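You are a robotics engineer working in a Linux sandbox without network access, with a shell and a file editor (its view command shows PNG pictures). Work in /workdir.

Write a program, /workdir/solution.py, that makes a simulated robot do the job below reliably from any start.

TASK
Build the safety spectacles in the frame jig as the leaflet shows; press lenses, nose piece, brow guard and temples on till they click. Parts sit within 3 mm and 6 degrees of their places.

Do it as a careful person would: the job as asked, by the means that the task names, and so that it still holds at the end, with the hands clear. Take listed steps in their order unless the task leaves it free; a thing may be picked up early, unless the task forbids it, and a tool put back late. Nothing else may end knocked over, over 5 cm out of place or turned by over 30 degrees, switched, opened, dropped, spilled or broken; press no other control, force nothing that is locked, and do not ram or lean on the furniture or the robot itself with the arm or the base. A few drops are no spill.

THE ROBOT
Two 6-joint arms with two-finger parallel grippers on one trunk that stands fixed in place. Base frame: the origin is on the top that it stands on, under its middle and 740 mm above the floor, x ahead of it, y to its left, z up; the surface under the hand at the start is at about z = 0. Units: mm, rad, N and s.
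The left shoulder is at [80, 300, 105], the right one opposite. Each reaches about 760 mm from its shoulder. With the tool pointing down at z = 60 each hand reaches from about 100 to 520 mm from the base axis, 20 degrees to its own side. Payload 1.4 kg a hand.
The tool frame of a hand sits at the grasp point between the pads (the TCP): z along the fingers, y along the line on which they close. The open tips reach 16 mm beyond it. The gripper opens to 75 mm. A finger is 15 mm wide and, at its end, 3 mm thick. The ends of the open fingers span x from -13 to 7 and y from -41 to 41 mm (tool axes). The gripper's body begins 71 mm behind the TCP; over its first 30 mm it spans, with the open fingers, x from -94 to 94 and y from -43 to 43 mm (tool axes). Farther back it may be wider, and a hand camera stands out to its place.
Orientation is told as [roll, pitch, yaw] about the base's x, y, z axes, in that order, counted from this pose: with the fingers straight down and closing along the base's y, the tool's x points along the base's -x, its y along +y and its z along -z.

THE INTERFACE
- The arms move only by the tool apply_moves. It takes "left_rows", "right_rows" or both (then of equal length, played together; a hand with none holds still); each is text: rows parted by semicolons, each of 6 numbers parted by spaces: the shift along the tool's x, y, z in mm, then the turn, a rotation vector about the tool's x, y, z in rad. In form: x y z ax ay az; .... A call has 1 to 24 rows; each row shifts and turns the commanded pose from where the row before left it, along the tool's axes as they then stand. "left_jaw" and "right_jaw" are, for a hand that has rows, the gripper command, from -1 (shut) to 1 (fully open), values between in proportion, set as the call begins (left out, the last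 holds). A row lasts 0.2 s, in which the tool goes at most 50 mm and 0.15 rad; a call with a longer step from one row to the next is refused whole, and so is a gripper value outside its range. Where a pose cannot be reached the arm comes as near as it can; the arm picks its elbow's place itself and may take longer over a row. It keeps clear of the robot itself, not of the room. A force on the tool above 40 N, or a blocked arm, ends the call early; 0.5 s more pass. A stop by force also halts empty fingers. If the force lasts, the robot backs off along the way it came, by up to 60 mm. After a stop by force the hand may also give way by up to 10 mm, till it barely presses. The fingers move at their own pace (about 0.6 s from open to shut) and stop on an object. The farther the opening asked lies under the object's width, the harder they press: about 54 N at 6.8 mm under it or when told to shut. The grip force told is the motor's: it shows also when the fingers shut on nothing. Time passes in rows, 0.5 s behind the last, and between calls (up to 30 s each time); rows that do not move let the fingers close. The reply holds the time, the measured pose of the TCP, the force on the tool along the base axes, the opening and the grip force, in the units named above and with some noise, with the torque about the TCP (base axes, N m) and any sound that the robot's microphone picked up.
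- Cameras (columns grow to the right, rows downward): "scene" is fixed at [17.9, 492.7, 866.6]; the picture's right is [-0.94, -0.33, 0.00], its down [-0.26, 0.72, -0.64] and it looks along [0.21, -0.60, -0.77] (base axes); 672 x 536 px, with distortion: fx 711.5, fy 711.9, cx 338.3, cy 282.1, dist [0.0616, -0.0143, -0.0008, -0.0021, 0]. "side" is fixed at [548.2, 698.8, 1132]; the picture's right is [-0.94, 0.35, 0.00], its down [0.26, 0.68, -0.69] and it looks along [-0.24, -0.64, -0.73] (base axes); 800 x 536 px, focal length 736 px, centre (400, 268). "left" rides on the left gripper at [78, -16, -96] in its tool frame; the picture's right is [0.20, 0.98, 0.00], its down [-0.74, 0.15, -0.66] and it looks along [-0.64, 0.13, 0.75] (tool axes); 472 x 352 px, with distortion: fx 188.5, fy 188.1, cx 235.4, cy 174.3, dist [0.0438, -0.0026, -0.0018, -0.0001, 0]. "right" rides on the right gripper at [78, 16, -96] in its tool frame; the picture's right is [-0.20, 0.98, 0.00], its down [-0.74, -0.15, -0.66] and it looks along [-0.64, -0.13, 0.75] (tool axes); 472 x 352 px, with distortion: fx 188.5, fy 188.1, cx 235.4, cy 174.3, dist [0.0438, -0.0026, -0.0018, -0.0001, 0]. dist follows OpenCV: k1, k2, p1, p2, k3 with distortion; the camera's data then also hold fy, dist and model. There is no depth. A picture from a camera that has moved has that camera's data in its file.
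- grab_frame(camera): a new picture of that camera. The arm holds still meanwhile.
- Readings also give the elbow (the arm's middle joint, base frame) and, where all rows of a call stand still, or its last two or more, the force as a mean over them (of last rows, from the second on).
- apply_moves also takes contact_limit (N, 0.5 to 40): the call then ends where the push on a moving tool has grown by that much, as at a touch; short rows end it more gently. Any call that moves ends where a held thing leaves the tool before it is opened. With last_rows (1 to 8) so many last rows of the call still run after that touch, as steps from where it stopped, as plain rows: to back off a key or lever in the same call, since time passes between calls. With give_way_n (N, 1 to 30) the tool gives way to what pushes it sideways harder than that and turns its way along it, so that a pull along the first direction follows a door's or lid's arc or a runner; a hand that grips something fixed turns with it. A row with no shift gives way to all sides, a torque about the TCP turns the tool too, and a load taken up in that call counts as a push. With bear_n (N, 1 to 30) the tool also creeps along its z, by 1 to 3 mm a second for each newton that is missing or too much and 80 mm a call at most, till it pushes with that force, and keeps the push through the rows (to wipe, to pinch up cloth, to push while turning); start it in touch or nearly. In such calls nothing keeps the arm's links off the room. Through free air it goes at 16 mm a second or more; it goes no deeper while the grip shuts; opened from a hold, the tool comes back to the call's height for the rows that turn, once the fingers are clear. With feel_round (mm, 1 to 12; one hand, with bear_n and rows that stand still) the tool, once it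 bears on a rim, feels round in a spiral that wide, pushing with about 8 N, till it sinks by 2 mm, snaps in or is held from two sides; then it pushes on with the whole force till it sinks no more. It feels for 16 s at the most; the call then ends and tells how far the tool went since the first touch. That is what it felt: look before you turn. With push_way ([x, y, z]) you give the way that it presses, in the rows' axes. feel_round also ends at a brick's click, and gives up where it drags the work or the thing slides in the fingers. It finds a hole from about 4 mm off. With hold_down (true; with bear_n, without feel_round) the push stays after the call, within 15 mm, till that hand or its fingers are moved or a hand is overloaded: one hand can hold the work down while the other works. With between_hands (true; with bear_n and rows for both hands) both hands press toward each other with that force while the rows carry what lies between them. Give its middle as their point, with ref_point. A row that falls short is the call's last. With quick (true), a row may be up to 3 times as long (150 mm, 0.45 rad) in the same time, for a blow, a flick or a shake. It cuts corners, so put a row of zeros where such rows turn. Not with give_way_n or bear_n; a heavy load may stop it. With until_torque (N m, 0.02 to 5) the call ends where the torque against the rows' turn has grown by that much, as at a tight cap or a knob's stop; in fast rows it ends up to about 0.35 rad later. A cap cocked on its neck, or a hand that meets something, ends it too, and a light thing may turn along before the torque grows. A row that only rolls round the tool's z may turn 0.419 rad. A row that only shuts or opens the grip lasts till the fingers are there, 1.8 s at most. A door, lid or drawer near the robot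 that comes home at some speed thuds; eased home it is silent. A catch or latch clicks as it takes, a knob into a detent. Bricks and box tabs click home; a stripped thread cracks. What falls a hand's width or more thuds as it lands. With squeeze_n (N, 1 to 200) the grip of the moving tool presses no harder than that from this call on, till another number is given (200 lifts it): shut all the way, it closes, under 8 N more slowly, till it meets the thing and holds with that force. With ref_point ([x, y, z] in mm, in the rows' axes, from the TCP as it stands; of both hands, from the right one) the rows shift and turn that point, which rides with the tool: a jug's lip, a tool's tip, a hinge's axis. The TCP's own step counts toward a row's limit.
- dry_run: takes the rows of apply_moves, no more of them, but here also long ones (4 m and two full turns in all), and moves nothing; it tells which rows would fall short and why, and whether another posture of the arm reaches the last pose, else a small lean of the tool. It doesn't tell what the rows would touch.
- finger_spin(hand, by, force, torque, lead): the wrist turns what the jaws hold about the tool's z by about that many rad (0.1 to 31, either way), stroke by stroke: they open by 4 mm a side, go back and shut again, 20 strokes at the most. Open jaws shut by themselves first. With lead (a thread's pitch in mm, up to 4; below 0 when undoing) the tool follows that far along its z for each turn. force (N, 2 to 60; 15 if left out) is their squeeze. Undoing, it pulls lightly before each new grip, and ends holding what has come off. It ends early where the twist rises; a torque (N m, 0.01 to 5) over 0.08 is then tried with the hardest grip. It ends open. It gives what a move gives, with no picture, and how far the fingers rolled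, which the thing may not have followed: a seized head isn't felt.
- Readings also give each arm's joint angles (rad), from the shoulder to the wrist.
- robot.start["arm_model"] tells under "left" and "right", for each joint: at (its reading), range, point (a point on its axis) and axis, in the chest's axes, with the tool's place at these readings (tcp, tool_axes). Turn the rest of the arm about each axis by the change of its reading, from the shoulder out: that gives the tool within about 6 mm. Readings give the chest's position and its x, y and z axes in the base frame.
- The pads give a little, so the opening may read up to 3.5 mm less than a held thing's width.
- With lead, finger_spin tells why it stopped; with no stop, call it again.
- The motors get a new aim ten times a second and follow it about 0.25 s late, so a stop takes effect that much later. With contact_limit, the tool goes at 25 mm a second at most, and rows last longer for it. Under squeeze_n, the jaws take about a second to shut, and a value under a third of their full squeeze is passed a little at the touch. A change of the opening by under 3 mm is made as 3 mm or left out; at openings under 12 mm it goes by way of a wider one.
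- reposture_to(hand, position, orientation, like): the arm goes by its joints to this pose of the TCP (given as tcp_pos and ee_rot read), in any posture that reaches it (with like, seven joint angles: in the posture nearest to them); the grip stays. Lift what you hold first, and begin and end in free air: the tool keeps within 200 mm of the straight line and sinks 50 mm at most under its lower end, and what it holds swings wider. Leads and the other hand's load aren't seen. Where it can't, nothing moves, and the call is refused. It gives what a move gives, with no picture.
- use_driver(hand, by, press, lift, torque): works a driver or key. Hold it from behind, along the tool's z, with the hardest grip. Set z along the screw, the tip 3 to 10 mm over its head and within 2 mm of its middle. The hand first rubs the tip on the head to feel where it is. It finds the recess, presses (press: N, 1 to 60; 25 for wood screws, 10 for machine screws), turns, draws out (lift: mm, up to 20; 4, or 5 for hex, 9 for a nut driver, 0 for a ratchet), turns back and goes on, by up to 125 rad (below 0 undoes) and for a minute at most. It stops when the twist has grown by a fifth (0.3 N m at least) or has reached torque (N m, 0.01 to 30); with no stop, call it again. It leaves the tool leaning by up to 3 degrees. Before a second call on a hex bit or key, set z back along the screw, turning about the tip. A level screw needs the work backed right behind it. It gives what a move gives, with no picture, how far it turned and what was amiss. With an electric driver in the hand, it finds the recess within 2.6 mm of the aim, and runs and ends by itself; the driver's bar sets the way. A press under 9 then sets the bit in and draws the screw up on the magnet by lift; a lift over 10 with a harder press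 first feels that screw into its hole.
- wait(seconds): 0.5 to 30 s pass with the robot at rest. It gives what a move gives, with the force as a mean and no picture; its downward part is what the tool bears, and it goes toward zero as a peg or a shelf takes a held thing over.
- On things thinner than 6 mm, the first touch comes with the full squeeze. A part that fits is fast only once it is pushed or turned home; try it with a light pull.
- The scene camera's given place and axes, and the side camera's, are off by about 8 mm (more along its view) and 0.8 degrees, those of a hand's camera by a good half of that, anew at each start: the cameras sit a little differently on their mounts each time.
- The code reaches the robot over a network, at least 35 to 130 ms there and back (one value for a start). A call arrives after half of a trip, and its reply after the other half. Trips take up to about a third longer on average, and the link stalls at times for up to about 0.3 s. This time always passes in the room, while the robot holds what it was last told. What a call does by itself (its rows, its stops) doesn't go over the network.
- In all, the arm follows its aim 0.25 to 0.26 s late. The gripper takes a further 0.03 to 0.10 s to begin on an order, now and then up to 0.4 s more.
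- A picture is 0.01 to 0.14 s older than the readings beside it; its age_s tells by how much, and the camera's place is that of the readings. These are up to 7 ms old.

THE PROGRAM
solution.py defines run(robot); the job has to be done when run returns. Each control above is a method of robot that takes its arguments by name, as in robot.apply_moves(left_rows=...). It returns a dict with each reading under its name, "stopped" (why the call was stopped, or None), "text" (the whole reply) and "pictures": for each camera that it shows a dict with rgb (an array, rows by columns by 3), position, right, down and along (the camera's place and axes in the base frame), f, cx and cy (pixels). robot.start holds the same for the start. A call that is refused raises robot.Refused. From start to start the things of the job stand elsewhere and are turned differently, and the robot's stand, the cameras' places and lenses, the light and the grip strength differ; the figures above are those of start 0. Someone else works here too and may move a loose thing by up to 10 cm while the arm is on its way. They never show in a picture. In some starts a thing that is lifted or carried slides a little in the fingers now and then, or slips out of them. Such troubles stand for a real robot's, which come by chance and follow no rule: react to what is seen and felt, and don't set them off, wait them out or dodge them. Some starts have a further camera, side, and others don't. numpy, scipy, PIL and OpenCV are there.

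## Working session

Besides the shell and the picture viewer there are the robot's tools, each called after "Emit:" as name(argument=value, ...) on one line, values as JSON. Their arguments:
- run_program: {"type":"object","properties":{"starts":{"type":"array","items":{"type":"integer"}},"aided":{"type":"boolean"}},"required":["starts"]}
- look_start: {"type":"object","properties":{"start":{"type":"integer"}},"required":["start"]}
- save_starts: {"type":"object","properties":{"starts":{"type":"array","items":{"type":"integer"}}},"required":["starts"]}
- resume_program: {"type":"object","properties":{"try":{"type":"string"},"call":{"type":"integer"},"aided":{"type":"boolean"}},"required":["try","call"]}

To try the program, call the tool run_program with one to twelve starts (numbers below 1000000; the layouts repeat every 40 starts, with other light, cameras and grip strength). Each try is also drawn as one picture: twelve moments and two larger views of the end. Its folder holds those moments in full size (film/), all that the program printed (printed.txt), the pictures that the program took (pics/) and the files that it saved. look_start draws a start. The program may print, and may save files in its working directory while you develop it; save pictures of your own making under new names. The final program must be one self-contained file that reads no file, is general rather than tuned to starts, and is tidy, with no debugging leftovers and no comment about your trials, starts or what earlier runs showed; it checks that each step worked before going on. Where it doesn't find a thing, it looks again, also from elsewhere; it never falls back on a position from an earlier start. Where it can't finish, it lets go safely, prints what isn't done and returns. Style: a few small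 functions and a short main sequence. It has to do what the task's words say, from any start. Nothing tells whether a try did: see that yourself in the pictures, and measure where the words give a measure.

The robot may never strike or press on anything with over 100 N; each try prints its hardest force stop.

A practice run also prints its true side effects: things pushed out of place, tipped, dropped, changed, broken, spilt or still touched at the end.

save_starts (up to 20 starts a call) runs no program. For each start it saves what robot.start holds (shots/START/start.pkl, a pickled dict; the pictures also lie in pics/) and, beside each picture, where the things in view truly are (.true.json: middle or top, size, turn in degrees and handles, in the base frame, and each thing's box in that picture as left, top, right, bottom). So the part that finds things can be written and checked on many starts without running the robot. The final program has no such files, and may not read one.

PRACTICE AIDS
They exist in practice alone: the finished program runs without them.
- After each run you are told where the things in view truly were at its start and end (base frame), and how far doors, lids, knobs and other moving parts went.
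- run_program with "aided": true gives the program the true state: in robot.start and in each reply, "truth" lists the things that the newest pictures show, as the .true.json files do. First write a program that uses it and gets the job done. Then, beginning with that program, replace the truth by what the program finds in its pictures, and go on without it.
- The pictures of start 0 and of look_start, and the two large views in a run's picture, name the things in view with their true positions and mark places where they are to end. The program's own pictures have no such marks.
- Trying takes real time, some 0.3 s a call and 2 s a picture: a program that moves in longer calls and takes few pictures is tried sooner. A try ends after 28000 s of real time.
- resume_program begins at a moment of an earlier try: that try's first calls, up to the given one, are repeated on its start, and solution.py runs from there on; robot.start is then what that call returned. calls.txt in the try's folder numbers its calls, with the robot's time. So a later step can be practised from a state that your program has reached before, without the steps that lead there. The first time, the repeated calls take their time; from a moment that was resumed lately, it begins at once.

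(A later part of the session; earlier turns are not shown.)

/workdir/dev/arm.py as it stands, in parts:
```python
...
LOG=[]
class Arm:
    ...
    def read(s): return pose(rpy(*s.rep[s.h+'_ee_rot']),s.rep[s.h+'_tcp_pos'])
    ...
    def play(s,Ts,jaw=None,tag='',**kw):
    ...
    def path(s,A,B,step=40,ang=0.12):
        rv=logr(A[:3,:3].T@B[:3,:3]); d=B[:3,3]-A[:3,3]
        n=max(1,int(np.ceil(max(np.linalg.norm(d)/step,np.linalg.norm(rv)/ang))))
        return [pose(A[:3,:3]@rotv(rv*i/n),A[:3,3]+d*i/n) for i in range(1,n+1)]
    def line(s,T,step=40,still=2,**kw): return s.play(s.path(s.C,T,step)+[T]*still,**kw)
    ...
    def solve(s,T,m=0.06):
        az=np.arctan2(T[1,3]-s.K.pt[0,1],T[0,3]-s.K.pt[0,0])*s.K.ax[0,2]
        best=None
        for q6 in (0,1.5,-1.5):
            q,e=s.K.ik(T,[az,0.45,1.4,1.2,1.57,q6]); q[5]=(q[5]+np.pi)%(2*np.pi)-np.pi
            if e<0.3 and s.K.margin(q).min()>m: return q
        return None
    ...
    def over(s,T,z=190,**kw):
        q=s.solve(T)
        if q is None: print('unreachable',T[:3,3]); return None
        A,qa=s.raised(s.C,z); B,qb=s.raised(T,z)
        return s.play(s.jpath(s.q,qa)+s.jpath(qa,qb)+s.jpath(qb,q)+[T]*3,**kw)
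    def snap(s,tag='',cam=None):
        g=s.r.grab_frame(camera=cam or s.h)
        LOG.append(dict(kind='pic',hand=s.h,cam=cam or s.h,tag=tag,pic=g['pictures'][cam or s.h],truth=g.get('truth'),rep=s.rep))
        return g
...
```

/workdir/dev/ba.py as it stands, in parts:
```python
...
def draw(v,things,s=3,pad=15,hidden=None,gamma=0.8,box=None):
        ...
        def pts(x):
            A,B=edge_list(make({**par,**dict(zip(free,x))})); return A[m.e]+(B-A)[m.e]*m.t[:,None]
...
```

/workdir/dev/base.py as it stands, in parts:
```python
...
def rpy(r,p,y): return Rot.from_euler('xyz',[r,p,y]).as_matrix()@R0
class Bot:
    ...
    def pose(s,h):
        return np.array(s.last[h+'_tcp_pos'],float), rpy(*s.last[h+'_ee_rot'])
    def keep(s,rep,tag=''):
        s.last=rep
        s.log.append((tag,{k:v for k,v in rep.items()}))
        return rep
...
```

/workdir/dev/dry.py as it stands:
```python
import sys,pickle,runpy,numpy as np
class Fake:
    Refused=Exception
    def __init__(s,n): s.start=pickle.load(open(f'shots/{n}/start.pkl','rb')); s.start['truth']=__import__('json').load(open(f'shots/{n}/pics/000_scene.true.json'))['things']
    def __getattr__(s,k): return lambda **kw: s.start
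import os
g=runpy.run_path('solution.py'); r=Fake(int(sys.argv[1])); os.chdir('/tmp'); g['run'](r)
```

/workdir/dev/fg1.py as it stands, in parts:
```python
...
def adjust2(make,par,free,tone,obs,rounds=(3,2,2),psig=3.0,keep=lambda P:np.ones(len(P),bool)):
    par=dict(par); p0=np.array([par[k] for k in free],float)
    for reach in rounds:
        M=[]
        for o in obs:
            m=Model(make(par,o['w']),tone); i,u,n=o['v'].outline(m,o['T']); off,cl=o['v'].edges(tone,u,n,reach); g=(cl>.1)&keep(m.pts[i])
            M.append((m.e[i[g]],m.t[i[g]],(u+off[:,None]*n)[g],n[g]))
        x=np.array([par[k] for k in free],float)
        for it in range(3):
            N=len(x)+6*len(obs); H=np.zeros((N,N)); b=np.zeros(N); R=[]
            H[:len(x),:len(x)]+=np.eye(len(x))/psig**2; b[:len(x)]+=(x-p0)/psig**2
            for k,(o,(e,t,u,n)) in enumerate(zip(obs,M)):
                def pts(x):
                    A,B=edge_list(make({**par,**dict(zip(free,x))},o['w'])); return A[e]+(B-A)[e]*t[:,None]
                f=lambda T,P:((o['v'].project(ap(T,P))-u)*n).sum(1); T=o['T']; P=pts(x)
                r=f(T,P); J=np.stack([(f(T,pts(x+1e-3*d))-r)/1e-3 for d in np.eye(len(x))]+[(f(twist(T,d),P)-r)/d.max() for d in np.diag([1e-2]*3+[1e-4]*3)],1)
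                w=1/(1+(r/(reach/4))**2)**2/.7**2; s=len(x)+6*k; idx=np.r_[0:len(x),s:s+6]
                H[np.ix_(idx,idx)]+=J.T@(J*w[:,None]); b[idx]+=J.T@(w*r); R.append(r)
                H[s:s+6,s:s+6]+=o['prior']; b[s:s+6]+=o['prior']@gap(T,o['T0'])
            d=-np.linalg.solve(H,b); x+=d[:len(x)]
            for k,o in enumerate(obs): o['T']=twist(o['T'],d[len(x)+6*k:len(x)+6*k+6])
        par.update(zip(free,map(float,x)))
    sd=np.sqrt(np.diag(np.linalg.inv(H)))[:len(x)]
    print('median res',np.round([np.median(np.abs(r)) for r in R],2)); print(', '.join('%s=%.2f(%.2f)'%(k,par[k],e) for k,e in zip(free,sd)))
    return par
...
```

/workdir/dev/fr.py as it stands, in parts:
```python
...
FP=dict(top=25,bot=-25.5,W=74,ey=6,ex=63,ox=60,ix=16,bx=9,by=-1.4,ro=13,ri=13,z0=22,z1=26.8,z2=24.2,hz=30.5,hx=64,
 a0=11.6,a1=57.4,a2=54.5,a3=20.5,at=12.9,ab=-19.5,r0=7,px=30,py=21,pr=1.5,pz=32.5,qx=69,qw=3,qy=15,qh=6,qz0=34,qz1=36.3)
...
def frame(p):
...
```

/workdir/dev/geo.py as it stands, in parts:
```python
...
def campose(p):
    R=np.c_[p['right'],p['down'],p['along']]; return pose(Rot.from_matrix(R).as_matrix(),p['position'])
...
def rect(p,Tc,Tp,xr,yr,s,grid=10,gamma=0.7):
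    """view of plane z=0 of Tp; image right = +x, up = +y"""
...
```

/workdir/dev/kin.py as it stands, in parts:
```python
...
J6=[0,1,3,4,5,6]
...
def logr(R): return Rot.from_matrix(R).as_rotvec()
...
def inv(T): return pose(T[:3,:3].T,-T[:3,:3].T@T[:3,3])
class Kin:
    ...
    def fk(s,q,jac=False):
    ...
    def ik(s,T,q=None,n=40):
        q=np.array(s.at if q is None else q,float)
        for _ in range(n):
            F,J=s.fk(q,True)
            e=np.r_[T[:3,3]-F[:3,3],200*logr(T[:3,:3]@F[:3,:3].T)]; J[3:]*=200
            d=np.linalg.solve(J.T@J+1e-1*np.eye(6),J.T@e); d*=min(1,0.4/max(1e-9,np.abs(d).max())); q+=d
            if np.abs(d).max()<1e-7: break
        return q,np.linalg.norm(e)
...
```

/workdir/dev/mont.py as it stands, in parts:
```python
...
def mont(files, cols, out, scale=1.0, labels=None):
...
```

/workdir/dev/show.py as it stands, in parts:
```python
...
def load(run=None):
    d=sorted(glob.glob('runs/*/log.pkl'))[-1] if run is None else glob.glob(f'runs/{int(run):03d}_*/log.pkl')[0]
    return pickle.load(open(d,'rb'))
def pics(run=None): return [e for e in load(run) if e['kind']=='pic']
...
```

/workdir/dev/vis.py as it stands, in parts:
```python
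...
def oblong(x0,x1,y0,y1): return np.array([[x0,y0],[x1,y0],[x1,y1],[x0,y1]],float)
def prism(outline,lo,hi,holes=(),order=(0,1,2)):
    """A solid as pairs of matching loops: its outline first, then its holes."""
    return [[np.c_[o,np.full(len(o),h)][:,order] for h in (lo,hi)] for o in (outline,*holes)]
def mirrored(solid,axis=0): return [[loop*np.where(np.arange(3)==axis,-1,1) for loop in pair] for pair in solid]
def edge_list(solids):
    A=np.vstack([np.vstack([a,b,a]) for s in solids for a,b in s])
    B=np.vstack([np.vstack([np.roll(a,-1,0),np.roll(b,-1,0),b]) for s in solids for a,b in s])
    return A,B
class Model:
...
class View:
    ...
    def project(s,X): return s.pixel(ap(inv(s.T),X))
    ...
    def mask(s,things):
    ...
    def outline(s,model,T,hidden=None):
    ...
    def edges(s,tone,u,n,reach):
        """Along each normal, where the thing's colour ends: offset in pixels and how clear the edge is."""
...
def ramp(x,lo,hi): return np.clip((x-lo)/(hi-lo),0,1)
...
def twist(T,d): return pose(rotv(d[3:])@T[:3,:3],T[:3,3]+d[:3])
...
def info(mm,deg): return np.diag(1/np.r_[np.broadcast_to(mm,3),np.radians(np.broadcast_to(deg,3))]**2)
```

View /workdir/v/s.png

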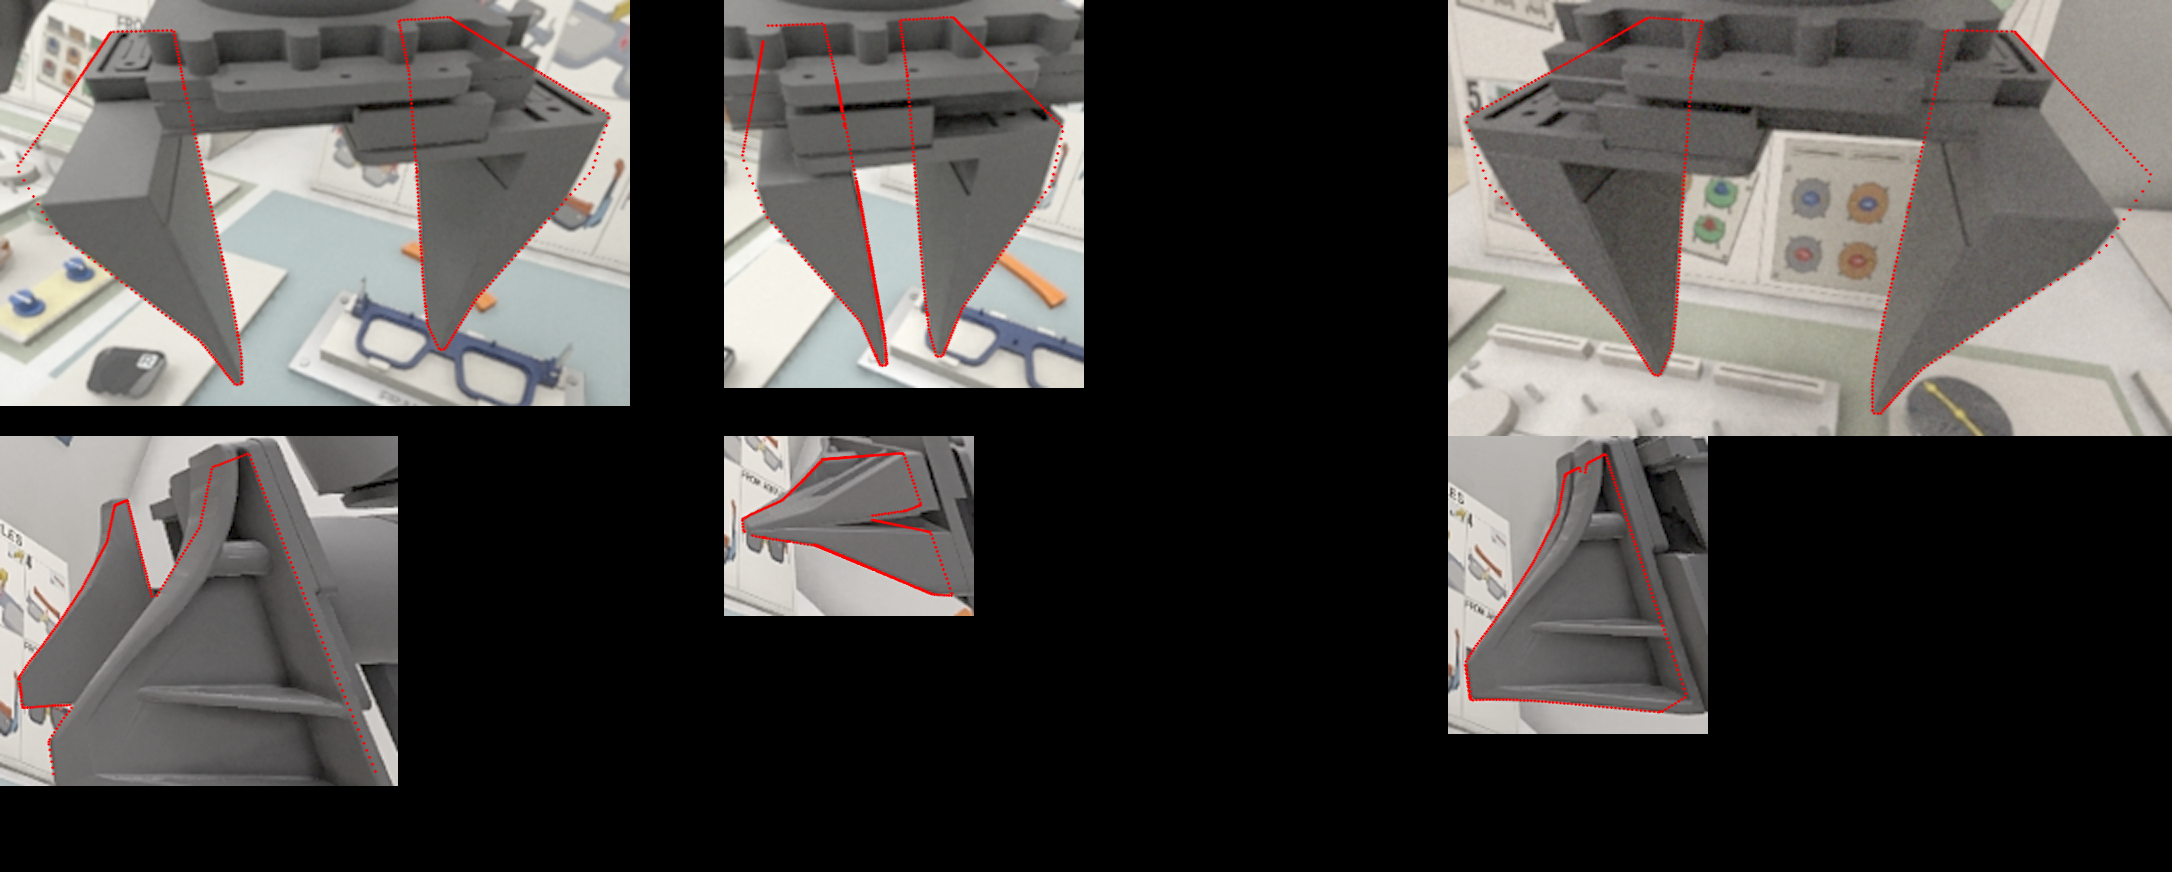

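```bash
cd /workdir; cat > dev/ba2.py <<'E'
from fr import *
from base import rpy
def adjust2(make,par,free,tone,obs,rounds=(3,2,2),psig=3.0,keep=None,quiet=False):
    """obs: dicts v,w,g(group dict with T,T0,prior), optional hid (fn->mask)"""
    par=dict(par); p0=np.array([par[k] for k in free],float); G=list({id(o['g']):o['g'] for o in obs}.values()); gi={id(g):k for k,g in enumerate(G)}
    for reach in rounds:
        M=[]
        for o in obs:
            m=Model(make(par,o.get('w')),tone,o.get('step',1.5)); i,u,n=o['v'].outline(m,o['g']['T'],o['hid'](o) if 'hid' in o else None)
            off,cl=o['v'].edges(tone,u,n,reach); g=(cl>.1)
            if keep: g&=keep(m.pts[i],o)
            M.append((m.e[i[g]],m.t[i[g]],(u+off[:,None]*n)[g],n[g]))
        x=np.array([par[k] for k in free],float)
        for it in range(3):
            N=len(x)+6*len(G); H=np.zeros((N,N)); b=np.zeros(N); R=[]; cache={}
            H[:len(x),:len(x)]+=np.eye(len(x))/psig**2; b[:len(x)]+=(x-p0)/psig**2
            for o,(e,t,u,n) in zip(obs,M):
                key=round(o.get('w') or 0,1)
                if key not in cache: cache[key]=[edge_list(make({**par,**dict(zip(free,y))},o.get('w'))) for y in [x]+list(x+1e-3*np.eye(len(x)))]
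                PP=[A[e]+(B-A)[e]*t[:,None] for A,B in cache[key]]
                f=lambda T,P:((o['v'].project(ap(T,P))-u)*n).sum(1); T=o['g']['T']; P=PP[0]
                r=f(T,P); J=np.stack([(f(T,Q)-r)/1e-3 for Q in PP[1:]]+[(f(twist(T,d),P)-r)/d.max() for d in np.diag([1e-2]*3+[1e-4]*3)],1)
                w=1/(1+(r/(reach/4))**2)**2/.7**2; s=len(x)+6*gi[id(o['g'])]; idx=np.r_[0:len(x),s:s+6]
                H[np.ix_(idx,idx)]+=J.T@(J*w[:,None]); b[idx]+=J.T@(w*r); R.append(r)
            for k,g in enumerate(G):
                s=len(x)+6*k; H[s:s+6,s:s+6]+=g['prior']; b[s:s+6]+=g['prior']@gap(g['T'],g['T0'])
            d=-np.linalg.solve(H,b); x+=d[:len(x)]
            for k,g in enumerate(G): g['T']=twist(g['T'],d[len(x)+6*k:len(x)+6*k+6])
        par.update(zip(free,map(float,x)))
    sd=np.sqrt(np.diag(np.linalg.inv(H)))[:len(x)]
    if not quiet: print('median res',np.round([np.median(np.abs(r)) if len(r) else -1 for r in R],2))
    print(', '.join('%s=%.2f(%.2f)'%(k,par[k],e) for k,e in zip(free,sd)))
    return par
def group(T,prior): return dict(T=T.copy(),T0=T.copy(),prior=prior)
def fitsize(im,w,h): s=min(w/im.shape[1],h/im.shape[0]); return cv2.resize(im,None,fx=s,fy=s,interpolation=cv2.INTER_AREA if s<1 else cv2.INTER_CUBIC)
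E
cat > dev/fg2.py <<'E'
from ba2 import *
ZS=[16,13,0,-12,-22,-40,-58]
o=pickle.load(open('dev/fg.pkl','rb')); Z0=[16,10,0,-12,-30,-55,-66]; FP={}
for k,z in enumerate(ZS):
    for c in 'abio': FP[f'{c}{k}']=np.interp(-z,-np.array(Z0[:6]),[o[f'{c}{j}'] for j in range(6)])
    FP[f'p{k}']=FP[f'o{k}']*.8
FP.update(a1=7.1,i0=0,i1=0,i2=0)
def fingers(p,w):
    L=[np.array([[p[f'b{k}'],p[f'i{k}'],z],[p[f'a{k}'],p[f'i{k}'],z],[p[f'a{k}'],p[f'o{k}'],z],[p[f'b{k}'],p[f'p{k}'],z]])+[0,w/2,0] for k,z in enumerate(ZS)]
    S=[[[a,b]] for a,b in zip(L,L[1:])]
    return S+[mirrored(s,1) for s in S]
def grey(c): return ramp(c.max(-1),125,65)
def body(w): return Model([prism(oblong(-90,10,-26-w/2,26+w/2),-100,-57),prism(oblong(-42,42,-45,45),-110,-68)])
hid=lambda o:o['v'].mask([(body(o['w']),o['g']['T'])])
def own(pic,rep,h,g,X=None):
    if X is None: X=inv(pose(rpy(*rep[h+'_ee_rot']),rep[h+'_tcp_pos']))@campose(pic)
    return dict(v=View(pic,X),w=rep[h+'_gripper_width'],g=g,hid=hid,own=1)
XN={}
for h in('right','left'):
    A=[]
    for n in [k for k in range(40) if k!=33]:
        s=pickle.load(open(f'shots/{n}/start.pkl','rb')); A.append(inv(pose(rpy(*s[h+'_ee_rot']),s[h+'_tcp_pos']))@campose(s['pictures'][h]))
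    X=np.mean(A,0); XN[h]=pose(Rot.from_matrix(X[:3,:3]).as_matrix(),X[:3,3]); print(h,X[:3,3],np.std(A,0)[:3,3],np.degrees(np.std([gap(a,XN[h])[3:] for a in A],0)))
if __name__=='__main__':
    g=group(np.eye(4),info(5,.45)); g['T']=pose(p=[-4,-.5,7.3])
    obs=[own(e['pic'],e['rep'],'right',g,XN['right']) for e in [pics(9)[i] for i in (26,27,28,29,30,20,19,18)]+[pics(11)[4]]]
    for n in [k for k in range(1,40) if k!=33]:
        s=pickle.load(open(f'shots/{n}/start.pkl','rb'))
        for h in('right','left'):
            o=own(s['pictures'][h],s,h,group(np.eye(4),info(5,.45)),XN[h]); m=Model(fingers(FP,o['w']),grey); g=o['g']
            g['T'],_,q=max([fit(m,g['T0'],g['prior'],[o['v']],(12,8,5,3),start=pose(p=d),hidden=[hid(o)]) for d in [(0,0,0),(4,0,-5),(-4,0,5),(0,5,0),(0,-5,0)]],key=lambda a:a[2])
            if q>.6: obs.append(o)
    n=len(obs); print(n)
    for i in (1,2,3,4,5,6,7):
        e=pics(12)[i]; r=e['rep2']; T=pose(rpy(*r['right_ee_rot']),r['right_tcp_pos']); o=dict(v=View(e['pic'],inv(T)@campose(e['pic'])),w=r['right_gripper_width'],g=group(np.eye(4),info(20,3)),hid=hid); g=o['g']
        m=Model(fingers(FP,o['w']),grey); s=(inv(T)@pose(rpy(*pics(12)[7]['rep2']['right_ee_rot'])))[:3,:3]@[-4,-12,-23]
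        g['T'],_,q=max([fit(m,g['T0'],g['prior'],[o['v']],(8,5,3),start=pose(p=s+d)) for d in [(0,0,0),(4,0,0),(-4,0,0),(0,5,0),(0,-5,0),(0,12,0)]],key=lambda a:a[2]); obs.append(o)
    p=adjust2(fingers,FP,[k for k in FP if k not in('i0','i1','i2','a1')],grey,obs,rounds=(4,3,2,2,2),psig=2,quiet=True)
    G=np.array([gap(o['g']['T'],o['g']['T0']) for o in obs])*[1,1,1,57,57,57]; print(G[0],G[9:n].mean(0),G[9:n].std(0))
    pickle.dump(p,open('dev/fg2.pkl','wb'))
    ims=[fitsize(draw(obs[i]['v'],[(Model(fingers(p,obs[i]['w']),grey),obs[i]['g']['T'])],3,10,gamma=.55,hidden=hid(obs[i])),520,330) for i in (0,3,10,n+1,n+4,n+2)]
    mont(ims,3,'v/s.png')
E
time python dev/fg2.py
```

```text
right [ 78.27  16.37 -96.3 ] [0.49 0.58 0.26] [0.05 0.06 0.06]
left [ 78.44 -16.51 -95.93] [1.02 0.79 0.26] [0.06 0.05 0.07]
85
a0=6.49(0.11), b0=-3.51(0.23), o0=2.57(0.08), p0=1.31(0.54), b1=-6.77(0.14), o1=2.89(0.08), p1=1.65(0.37), a2=7.02(0.13), b2=-17.88(0.13), o2=5.23(0.07), p2=4.16(0.35), a3=7.32(0.12), b3=-28.43(0.19), i3=0.71(0.04), o3=7.22(0.08), p3=6.35(0.45), a4=7.40(0.14), b4=-37.79(0.30), i4=1.36(0.07), o4=11.30(0.13), p4=8.26(0.33), a5=7.51(0.18), b5=-56.77(0.57), i5=2.40(0.15), o5=18.74(0.17), p5=14.15(0.37), a6=7.94(0.66), b6=-71.34(1.57), i6=3.81(0.74), o6=25.76(0.67), p6=19.96(1.48)
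[-4.91 -0.92  8.96 -0.21  0.41  0.44] [-0.38 -0.23 -0.33  0.1   0.04  0.  ] [4.9  2.93 4.79 0.25 0.19 0.18]
real	0m16.579s
user	0m15.722s
sys	0m1.084s
```

View /workdir/v/s.png

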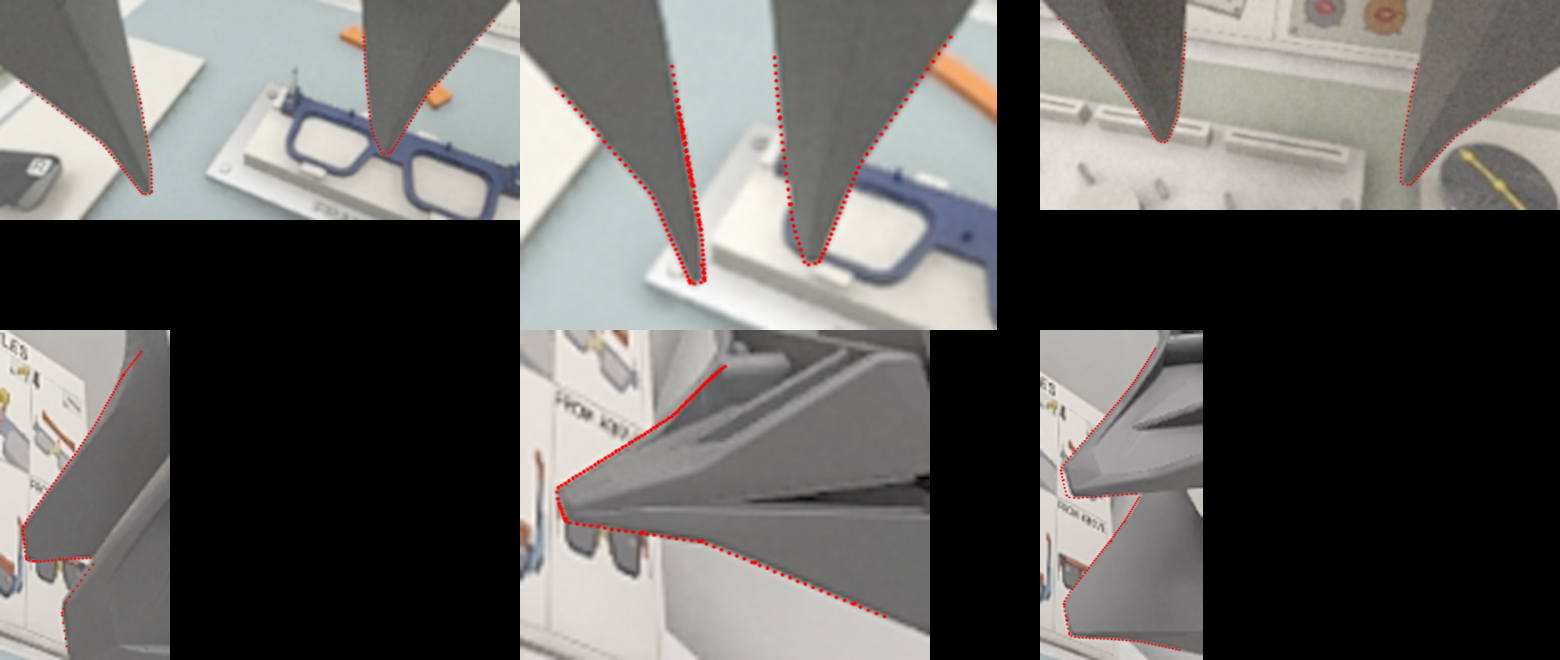

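```bash
cd /workdir
python - <<'E'
import sys; sys.path.insert(0,'dev')
from geo import *
from base import rpy
st=pickle.load(open('shots/0/start.pkl','rb')); K=Kin(st,'right'); h='right'
for e in load(11):
    if e['tag']=='stiff':
        r=e['rep']; qj=np.array(r[h+'_joint angles'])[J6]; q=K.ik(pose(rpy(*r[h+'_ee_rot']),r[h+'_tcp_pos']),qj)[0]; qc=K.ik(e['C'],q)[0]
        J=K.fk(q,True)[1]; w=np.r_[np.array(r[h+'_mean force'])/1000,r[h+'_moment']]
        print((qc-q)*1e3,-J.T@w,(q-qj)*1e3)
print(J)
E
```

```text
[ -0.12   4.87   7.47 -12.79  -2.19  -2.13] [-0.18  0.4   0.47  0.02  0.18 -0.04] [ 0.82 -0.08 -1.11  0.96 -0.24  0.83]
[ -0.7   10.18  14.32 -24.95  -2.19  -2.72] [-0.08  0.9   0.91 -0.08  0.16 -0.04] [-0.67  0.04 -0.81  0.54 -0.24  1.34]
[  0.77  15.62  20.89 -36.51   0.    -1.23] [ 0.04  1.71  1.73 -0.11  0.17  0.02] [-0.22  0.19 -0.35  1.49 -0.43 -0.22]
[  0.7   21.18  27.54 -48.72   0.    -1.3 ] [ 0.1   2.16  2.06 -0.23  0.17  0.01] [-0.22  0.37 -2.11  1.07 -0.43 -0.22]
[  0.62  26.88  34.07 -60.96   0.    -1.38] [ 0.16  2.76  2.53 -0.37  0.25  0.01] [-0.22  0.54 -1.87  0.66 -0.43 -0.22]
[  0.15  33.46  38.77 -72.25   0.    -1.85] [ 0.18  3.22  2.94 -0.47  0.26  0.05] [ 0.18 -0.    0.07  0.27 -0.44  0.18]
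[  1.49  38.78  45.44 -84.59   2.81  -0.5 ] [ 0.19  3.9   3.43 -0.62  0.34  0.07] [ 0.77  0.86 -0.09 -0.09  0.76 -1.24]
[  2.14  46.29  50.07 -95.51   4.39   0.16] [ 0.26  4.32  3.81 -0.75  0.35  0.08] [ 0.04 -0.31  0.66  0.1  -0.82  0.02]
[   5.49   53.32   54.89 -106.5     8.78    1.5 ] [ 0.37  4.79  4.23 -0.86  0.41  0.01] [-0.38  1.15 -1.89  2.36 -0.21  1.61]
[   5.41   63.27   57.23 -115.38    9.94    3.42] [ 0.47  5.23  4.53 -0.98  0.31  0.07] [-0.38 -0.16  1.89 -1.52  0.63 -0.39]
[   7.55   68.06   62.48 -128.61   12.37    5.56] [ 0.5   5.67  4.83 -1.19  0.42  0.08] [-0.59  1.83 -0.36 -0.08 -0.8  -0.6 ]
[   4.98   73.59   64.46 -139.72   12.6     5.  ] [ 0.53  5.95  4.97 -1.32  0.4   0.13] [-0.09 -0.76  1.52 -1.77 -1.03 -0.12]
[   8.44   76.87   67.28 -151.4    16.83    6.49] [ 0.54  6.38  5.28 -1.41  0.48  0.11] [ 0.38  0.04  0.43 -0.89  0.74  0.32]
[[-169.2   -71.89 -277.76 -188.06  102.63   -0.85]
 [ 168.6   -56.77 -219.33 -148.49 -130.43   44.01]
 [   0.   -217.18 -187.39   37.48  -28.27    0.09]
 [   0.     -0.62   -0.62   -0.62   -0.78   -0.01]
 [   0.      0.78    0.78    0.78   -0.62    0.  ]
 [   1.      0.     -0.      0.      0.01   -1.  ]]
```

```bash
cd /workdir
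cat > dev/plot.py <<'E'
import cv2,numpy as np
def plot(series,xr,yr,size=(380,300),title='',grid=(5,5),line=False):
    w,h=size; im=np.full((h,w,3),255,np.uint8); f=lambda x,y:(int((x-xr[0])/(xr[1]-xr[0])*(w-1)),int((yr[1]-y)/(yr[1]-yr[0])*(h-1)))
    for x in np.arange(np.ceil(xr[0]/grid[0])*grid[0],xr[1],grid[0]): cv2.line(im,f(x,yr[0]),f(x,yr[1]),(150,)*3 if abs(x)<1e-9 else (225,)*3)
    for y in np.arange(np.ceil(yr[0]/grid[1])*grid[1],yr[1],grid[1]): cv2.line(im,f(xr[0],y),f(xr[1],y),(150,)*3 if abs(y)<1e-9 else (225,)*3)
    for k,(X,Y) in enumerate(series):
        c=[(0,0,220),(0,150,0),(220,0,0),(160,0,160),(0,140,200),(0,0,0)][k%6]; P=[f(x,y) for x,y in zip(X,Y)]
        for p in P: cv2.circle(im,p,2,c,-1)
        if line: cv2.polylines(im,[np.array(P)],False,c)
    cv2.putText(im,title,(4,16),0,.5,(0,0,0)); cv2.rectangle(im,(0,0),(w-1,h-1),(0,0,0)); return im
E
python - <<'E'
import sys; sys.path.insert(0,'dev')
from geo import *; from plot import *
ims=[]
LL=[pickle.load(open(f'runs/010_start{n}/log.pkl','rb')) for n in (1,15)]
for j in range(6):
    S=[]
    for L in LL:
        E=[e for e in L if e['tag']=='pulse2'] if 0 else [e for e in L if e.get('tag')=='pulse2']
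        S.append(([e['d'][j]*1e3 for e in E],[(e['q1']-e['q0'])[j]*1e3 for e in E]))
    ims.append(plot(S,(-45,45),(-30,30),(420,280),'j%d'%(j+1)))
mont(ims,3,'v/s.png')
p=pics(11)[0]['pic']; print({k:v for k,v in p.items() if k!='rgb'})
E
```

```text
{'position': array([240.5, 155.5, 225.1]), 'right': array([ 0.25,  0.96, -0.07]), 'down': array([ 0.35, -0.02,  0.93]), 'along': array([ 0.9 , -0.26, -0.35]), 'f': 188.5, 'cx': 235.4, 'cy': 174.3, 'fy': 188.1, 'dist': array([ 0.04, -0.  , -0.  , -0.  ,  0.  ]), 'model': 'radial', 'age_s': 0.139}
```

View /workdir/v/s.png

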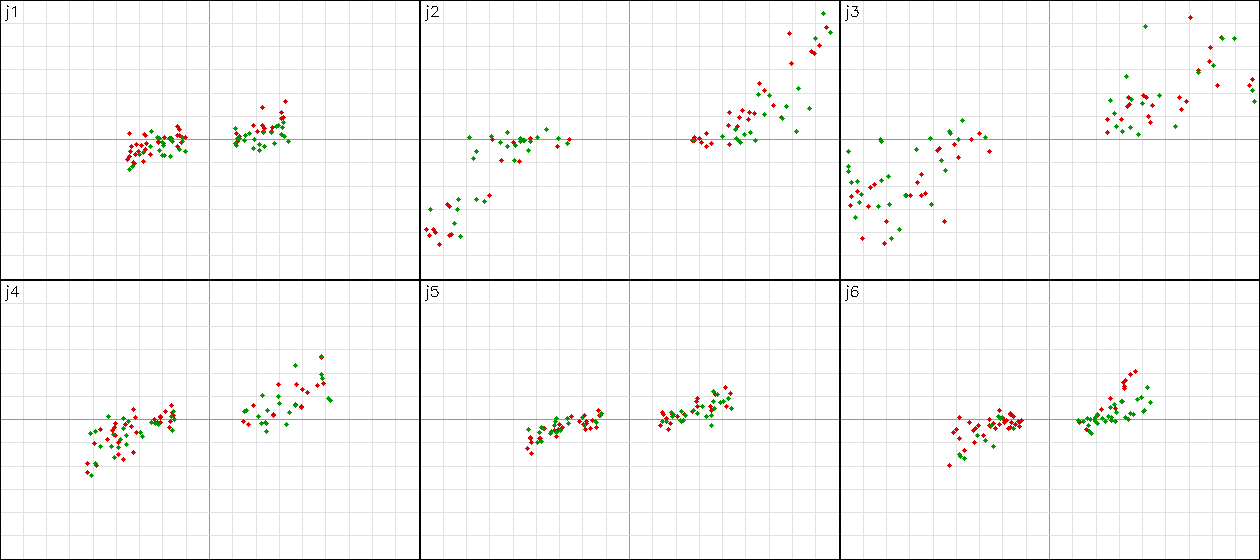

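```bash
cd /workdir; cat > dev/ex8.py <<'E'
def main(robot):
    a=Arm(robot,'right'); rng=np.random.default_rng(0)
    a.line(pose(rpy(0,-0.2,0),a.C[:3,3]+[0,0,50]))
    T=pose(rpy(0,0,0),[335,-185,75]); a.over(T,170,jaw=-1)
    def Q(): return a.K.ik(a.read(),a.q)[0]
    for j,top,st in ((1,36,2),(2,36,2),(3,27,1.5),(4,27,1.5)):
        q=Q(); a.play([a.K.fk(q)]*3); q=Q()
        for s in list(np.arange(8,top+.1,st))+list(np.arange(10,-top*.55,-st*1.3)):
            a.play([a.K.fk(q+np.eye(6)[j]*s*1e-3)]*2,tag='ramp'); LOG[-1].update(j=j,s=s,dq=Q()-q,dp=a.read()[:3,3]-a.K.fk(q)[:3,3],J=a.K.fk(q,True)[1][:3,j])
    for n,up in ((3,12),(6,12),(4,25)):
        for k in range(12):
            d=np.r_[rng.uniform(-1.5,1.5,2),0]*(k>3); U=pose(T[:3,:3],T[:3,3]+d); H=pose(T[:3,:3],T[:3,3]+d+[0,0,up])
            a.play([H]*3+a.path(H,U,up/n+.01)+[U]*3,tag='ilc'); LOG[-1].update(n=n,up=up,err=a.read()[:3,3]-U[:3,3],rot=logr(a.read()[:3,:3]@U[:3,:3].T),d=d)
            if n==3: a.snap('ilc')
    for k in range(8):
        d=np.array([[8,0,0],[-8,0,0],[0,8,0],[0,-8,0],[0,0,10],[0,0,-10],[8,0,0],[-8,0,0]][k])*2.5
        a.play([pose(T[:3,:3],T[:3,3]+d)]*3+[T]*4); a.snap('back')
E
cat dev/kin.py dev/arm.py dev/ex8.py > solution.py; python dev/dry.py 0 2>&1 | tail -5
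```

```text
(no output)
```

Emit:
run_program(starts=[0,1])

```text
start 0: the program ran to its end; ended at 222 s after 176 calls; force stops 0; side effects: none; picture: runs/013_start0/film.png
truly, at the start (base frame, mm): left side shield middle [180.0, -350.0, 29.0], turned -95.0 degrees; right side shield middle [244.0, -359.0, 29.0], turned -95.0 degrees; left safety lens middle [175.0, 3.0, 23.0], turned -87.0 degrees; right safety lens middle [245.0, 5.0, 23.0], turned -87.0 degrees; nose piece middle [253.0, -243.0, 6.0], turned 81.0 degrees; brow guard middle [463.0, -164.0, 4.0], turned -119.0 degrees; click temple middle [321.0, -365.0, 68.0], turned 85.0 degrees; click temple middle [386.0, -371.0, 68.0], turned 85.0 degrees; right frame hinge middle [366.0, -254.0, 42.0], turned to 0.0 degrees (shut 0.0, open 80.0); tinted blank middle [363.0, 197.0, 24.0], turned -70.0 degrees; tinted blank middle [448.0, 197.0, 24.0], turned -140.0 degrees; frame front middle [351.0, -185.0, 28.0], turned -90.0 degrees; blank board middle [373.0, 163.0, 10.0], turned -90.0 degrees; peg board middle [287.0, -362.0, 10.0], turned -95.0 degrees; tinted blank middle [278.0, 197.0, 24.0], turned -10.0 degrees; left frame hinge middle [366.0, -116.0, 42.0], turned to 0.0 degrees (shut 0.0, open 80.0)
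truly, at the end (base frame, mm): left side shield middle [180.0, -350.0, 29.0], turned -95.0 degrees; right side shield middle [244.0, -359.0, 29.0], turned -95.0 degrees; left safety lens middle [175.0, 3.0, 23.0], turned -87.0 degrees; right safety lens middle [245.0, 5.0, 23.0], turned -87.0 degrees; nose piece middle [253.0, -243.0, 6.0], turned 81.0 degrees; brow guard middle [463.0, -164.0, 4.0], turned -119.0 degrees; click temple middle [321.0, -365.0, 68.0], turned 85.0 degrees; click temple middle [386.0, -371.0, 68.0], turned 85.0 degrees; frame front middle [351.0, -185.0, 28.0], turned -90.0 degrees; left frame hinge middle [366.0, -116.0, 42.0], turned to 0.0 degrees (shut 0.0, open 80.0); right frame hinge middle [366.0, -254.0, 42.0], turned to 0.0 degrees (shut 0.0, open 80.0); tinted blank middle [363.0, 197.0, 24.0], turned -70.0 degrees; tinted blank middle [448.0, 197.0, 24.0], turned -140.0 degrees; blank board middle [373.0, 163.0, 10.0], turned -90.0 degrees; tinted blank middle [278.0, 197.0, 24.0], turned -10.0 degrees; peg board middle [287.0, -362.0, 10.0], turned -95.0 degrees
truly, parts that move: right frame hinge turns from 0 (shut) to 80 (open) degrees: 0 at the start, 0 to 0 on the way, 0 at the end; left frame hinge turns from 0 (shut) to 80 (open) degrees: 0 at the start, 0 to 0 on the way, 0 at the end

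start 1: the program ran to its end; ended at 224 s after 176 calls; force stops 0; side effects: none; picture: runs/013_start1/film.png
truly, at the start (base frame, mm): left side shield middle [178.0, -395.0, 29.0], turned -87.0 degrees; right side shield middle [243.0, -395.0, 29.0], turned -87.0 degrees; left safety lens middle [306.0, 15.0, 23.0], turned -85.0 degrees; right safety lens middle [375.0, 19.0, 23.0], turned -85.0 degrees; nose piece middle [460.0, -294.0, 6.0], turned -39.0 degrees; brow guard middle [193.0, -77.0, 4.0], turned -76.0 degrees; click temple middle [320.0, -390.0, 68.0], turned 93.0 degrees; click temple middle [385.0, -387.0, 68.0], turned 93.0 degrees; right frame hinge middle [366.0, -254.0, 42.0], turned to 0.0 degrees (shut 0.0, open 80.0); tinted blank middle [363.0, 197.0, 24.0], turned -70.0 degrees; tinted blank middle [448.0, 197.0, 24.0], turned -140.0 degrees; frame front middle [351.0, -185.0, 28.0], turned -90.0 degrees; blank board middle [373.0, 163.0, 10.0], turned -90.0 degrees; tinted blank middle [278.0, 197.0, 24.0], turned -10.0 degrees; peg board middle [287.0, -391.0, 10.0], turned -87.0 degrees; left frame hinge middle [366.0, -116.0, 42.0], turned to 0.0 degrees (shut 0.0, open 80.0)
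truly, at the end (base frame, mm): left side shield middle [178.0, -395.0, 29.0], turned -87.0 degrees; right side shield middle [243.0, -395.0, 29.0], turned -87.0 degrees; left safety lens middle [306.0, 15.0, 23.0], turned -85.0 degrees; right safety lens middle [375.0, 19.0, 23.0], turned -85.0 degrees; nose piece middle [460.0, -294.0, 6.0], turned -39.0 degrees; brow guard middle [193.0, -77.0, 4.0], turned -76.0 degrees; click temple middle [320.0, -390.0, 68.0], turned 93.0 degrees; click temple middle [385.0, -387.0, 68.0], turned 93.0 degrees; frame front middle [351.0, -185.0, 28.0], turned -90.0 degrees; right frame hinge middle [366.0, -254.0, 42.0], turned to 0.0 degrees (shut 0.0, open 80.0); left frame hinge middle [366.0, -116.0, 42.0], turned to 0.0 degrees (shut 0.0, open 80.0); tinted blank middle [363.0, 197.0, 24.0], turned -70.0 degrees; tinted blank middle [448.0, 197.0, 24.0], turned -140.0 degrees; blank board middle [373.0, 163.0, 10.0], turned -90.0 degrees; tinted blank middle [278.0, 197.0, 24.0], turned -10.0 degrees; edging block middle [353.0, 120.0, 16.0], turned -90.0 degrees
truly, parts that move: right frame hinge turns from 0 (shut) to 80 (open) degrees: 0 at the start, 0 to 0 on the way, 0 at the end; left frame hinge turns from 0 (shut) to 80 (open) degrees: 0 at the start, 0 to 0 on the way, 0 at the end
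```

```bash
cd /workdir; cat > dev/an8.py <<'E'
from ba2 import *; from plot import *
LL=[pickle.load(open(f'runs/013_start{n}/log.pkl','rb')) for n in (0,1)]; ims=[]
for j in (1,2,3,4):
    S=[]
    for L in LL:
        E=[e for e in L if e['tag']=='ramp' and e['j']==j]
        S.append(([e['s'] for e in E],[e['dp']@e['J']/(e['J']@e['J'])*1e3 for e in E]))
    ims.append(plot(S,(-25,40),(-10,30),(400,300),'j%d'%(j+1),line=True))
mont(ims,4,'v/s.png')
p,_=pickle.load(open('dev/fr3.pkl','rb')); p.update(W=73.6,hz=30); M=Model(frame(p),navy); Tf=pose(Rz(-90),[351,-185,0])
for L in LL:
    for n in (3,6,4):
        E=[e for e in L if e['kind']=='move' and e['tag']=='ilc' and e['n']==n]; A=np.array([np.r_[e['err'],e['rot']*1e3] for e in E]); print(n,A[1:].mean(0),A[1:].std(0))
        if n==3: print(A[:,:3].T)
    T=None; G=[]
    for e in L:
        if e['kind']=='pic':
            v=View(e['pic'],campose(e['pic']))
            if T is None: T=max([fit(M,Tf,info(15,4),[v],(14,10,6,4,3,2,2),start=twist(Tf,np.array([dx,dy,dz,0,0,0]))) for dx,dy,dz in [(0,0,-8),(8,0,-8),(-8,0,-8),(0,8,-8),(0,-8,-8),(0,0,3)]],key=lambda a:a[2])[0]
            U,H,q=fit(M,T,info(15,4),[v],(4,3,2,2)); G.append(np.r_[gap(U@pose(p=[0,0,28]),T@pose(p=[0,0,28]))*[1,1,1,57,57,57],q])
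    print(np.array(G).T)
E
python dev/an8.py
```

```text
3 [ 2.05  0.85  4.57  9.   -9.09  1.13] [0.44 0.59 0.76 1.13 3.23 0.79]
[[ 2.7   2.6   2.2   2.5   2.47  2.15  1.43  1.41  2.01  1.4   1.92  2.49]
 [ 0.1   0.5   0.3   0.8  -0.21  1.99  1.6   0.87  0.98  0.53  1.33  0.66]
 [ 4.5   4.4   4.9   4.9   5.5   5.2   4.5   3.8   5.6   3.6   3.1   4.8 ]]
6 [ 1.53  0.72  3.61  7.37 -6.45  2.48] [0.52 0.42 0.8  0.78 2.46 0.78]
4 [ 1.75  1.24  4.92  6.47 -6.9   3.75] [0.61 0.55 0.81 1.73 3.14 1.22]
[[ 0.01  0.07  0.03  0.02  0.21  0.4   0.32  0.45  0.32  0.07  0.15  0.24  0.11  0.91  0.73  0.07  0.07 -0.19  0.01  0.78]
 [-0.01 -0.01 -0.06 -0.06  0.14 -0.44 -0.89 -1.04  0.06 -0.15 -0.17 -0.21 -0.   -1.56 -2.21  0.23  0.2  -0.5  -0.14 -1.62]
 [-0.   -0.03 -0.11  0.   -0.19 -0.19 -0.11 -0.33 -0.29  0.02  0.08 -0.2   0.25 -0.52  0.01  0.18 -0.05  0.15  0.44 -0.35]
 [ 0.02 -0.02 -0.07 -0.02 -0.11 -0.07 -0.1  -0.01 -0.12  0.02 -0.08 -0.11  0.12 -0.05  0.06 -0.01 -0.04  0.12 -0.02 -0.13]
 [ 0.04 -0.04 -0.04  0.04  0.04 -0.02 -0.03  0.01  0.02 -0.04  0.01  0.04 -0.02  0.11  0.15  0.16  0.01  0.17  0.    0.17]
 [ 0.01 -0.   -0.05 -0.03 -0.08 -0.1  -0.16 -0.13 -0.08 -0.02 -0.05 -0.08 -0.03 -0.27 -0.19 -0.09 -0.1  -0.04 -0.1  -0.35]
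 [ 0.89  0.92  0.9   0.93  0.92  0.93  0.93  0.91  0.92  0.86  0.86  0.91  0.9   0.9   0.92  0.89  0.89  0.88  0.89  0.92]]
3 [ 2.72  0.09  2.93  6.73 -2.8   4.74] [0.44 0.4  0.92 1.22 2.59 1.81]
[[ 2.1   2.8   3.2   2.5   2.87  1.85  2.83  2.41  3.51  2.5   2.32  3.09]
 [-0.6  -0.5   0.   -0.1  -0.81  0.49  0.4   0.57  0.38  0.23  0.13  0.16]
 [ 1.6   3.1   3.    2.6   3.3   3.5   2.9   2.5   4.6   2.7   0.6   3.4 ]]
6 [ 2.78  0.09  2.93  5.73 -2.9   4.1 ] [0.43 0.47 0.78 0.97 2.23 0.99]
4 [ 2.61  0.43  3.94  5.1  -1.99  4.01] [0.43 0.4  0.86 1.   2.41 1.42]
[[-0.    0.33  0.23  0.22  0.09  0.61  0.47  0.32  0.27  0.19  0.04  0.   -0.3   0.09 -0.18 -0.99  0.33 -1.03 -0.93  0.32]
 [ 0.   -0.31 -0.1   0.02 -0.29 -1.17 -1.16 -0.59 -0.43 -0.07 -0.57 -0.03  0.25 -1.63 -1.79 -0.32 -0.51 -0.57 -0.04 -1.8 ]
 [-0.01 -0.03 -0.06  0.04 -0.04  0.07 -0.14 -0.05 -0.2   0.01  0.26 -0.15  0.49  0.13  0.22  0.38 -0.1   0.5   0.41  0.01]
 [ 0.01 -0.06 -0.03 -0.12  0.04 -0.07 -0.1  -0.13  0.07 -0.08  0.06  0.12  0.15  0.02  0.02  0.1   0.23 -0.09  0.13 -0.06]
 [-0.04 -0.11 -0.01 -0.17  0.03 -0.11 -0.12 -0.12  0.18  0.04 -0.26 -0.02 -0.    0.04  0.03  0.09  0.03  0.19  0.02  0.12]
 [ 0.01 -0.04  0.01 -0.02  0.06 -0.13 -0.21 -0.08 -0.02 -0.02  0.06  0.09  0.07 -0.23 -0.14  0.09  0.01  0.01  0.12 -0.21]
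 [ 0.88  0.87  0.88  0.87  0.88  0.87  0.87  0.89  0.88  0.89  0.86  0.87  0.85  0.87  0.87  0.84  0.88  0.82  0.86  0.86]]
```

View /workdir/v/s.png

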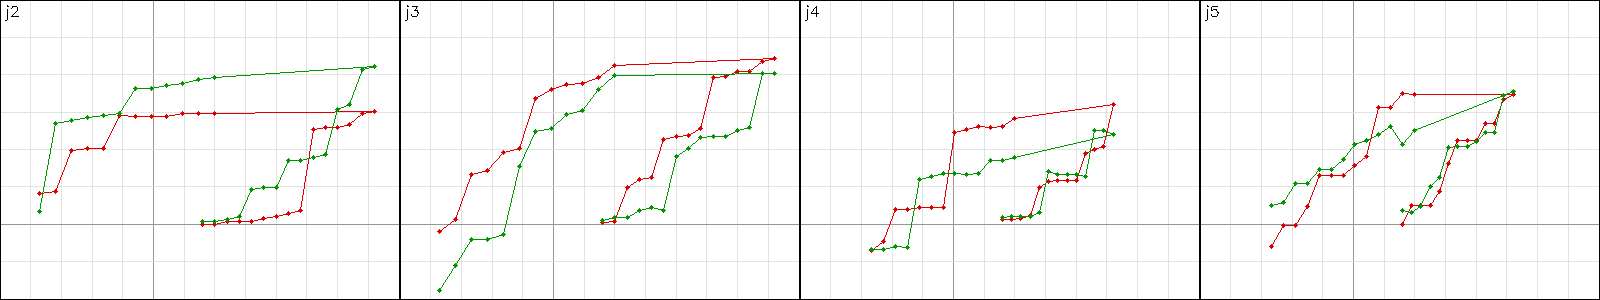

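```bash
cd /workdir
cat > dev/sh2.py <<'E'
from ba2 import *
C=pickle.load(open('dev/c0.pkl','rb')); ims=[]
for i,T,yr,zr,s in [(22+13,pose(Rz(-95),[321,-365,8]),(-40,60),(-10,130),5),(22+17,pose(Rz(-95),[321,-365,8]),(-40,40),(-10,130),5),(22+17,pose(Rz(-95),[244,-362,8]),(-30,30),(-10,60),10)]:
    ims.append(rect(C[i][0],C[i][1],T@pose(np.array([[0,0,1],[1,0,0],[0,1,0.]])),yr,zr,s,10,.7))
cv2.imwrite('v/s1.png',np.hstack(ims))
ims=[fitsize(np.ascontiguousarray(C[i][0]['rgb'][:215,70:400,::-1][::-1,::-1]),500,330) for i in (15,16,17)]
mont(ims,3,'v/s2.png'); a,b=cv2.imread('v/s1.png'),cv2.imread('v/s2.png'); cv2.imwrite('v/s.png',np.vstack([a[:,:1500],b[:,:1500]]))
E
python dev/sh2.py
```

```text
(no output)
```

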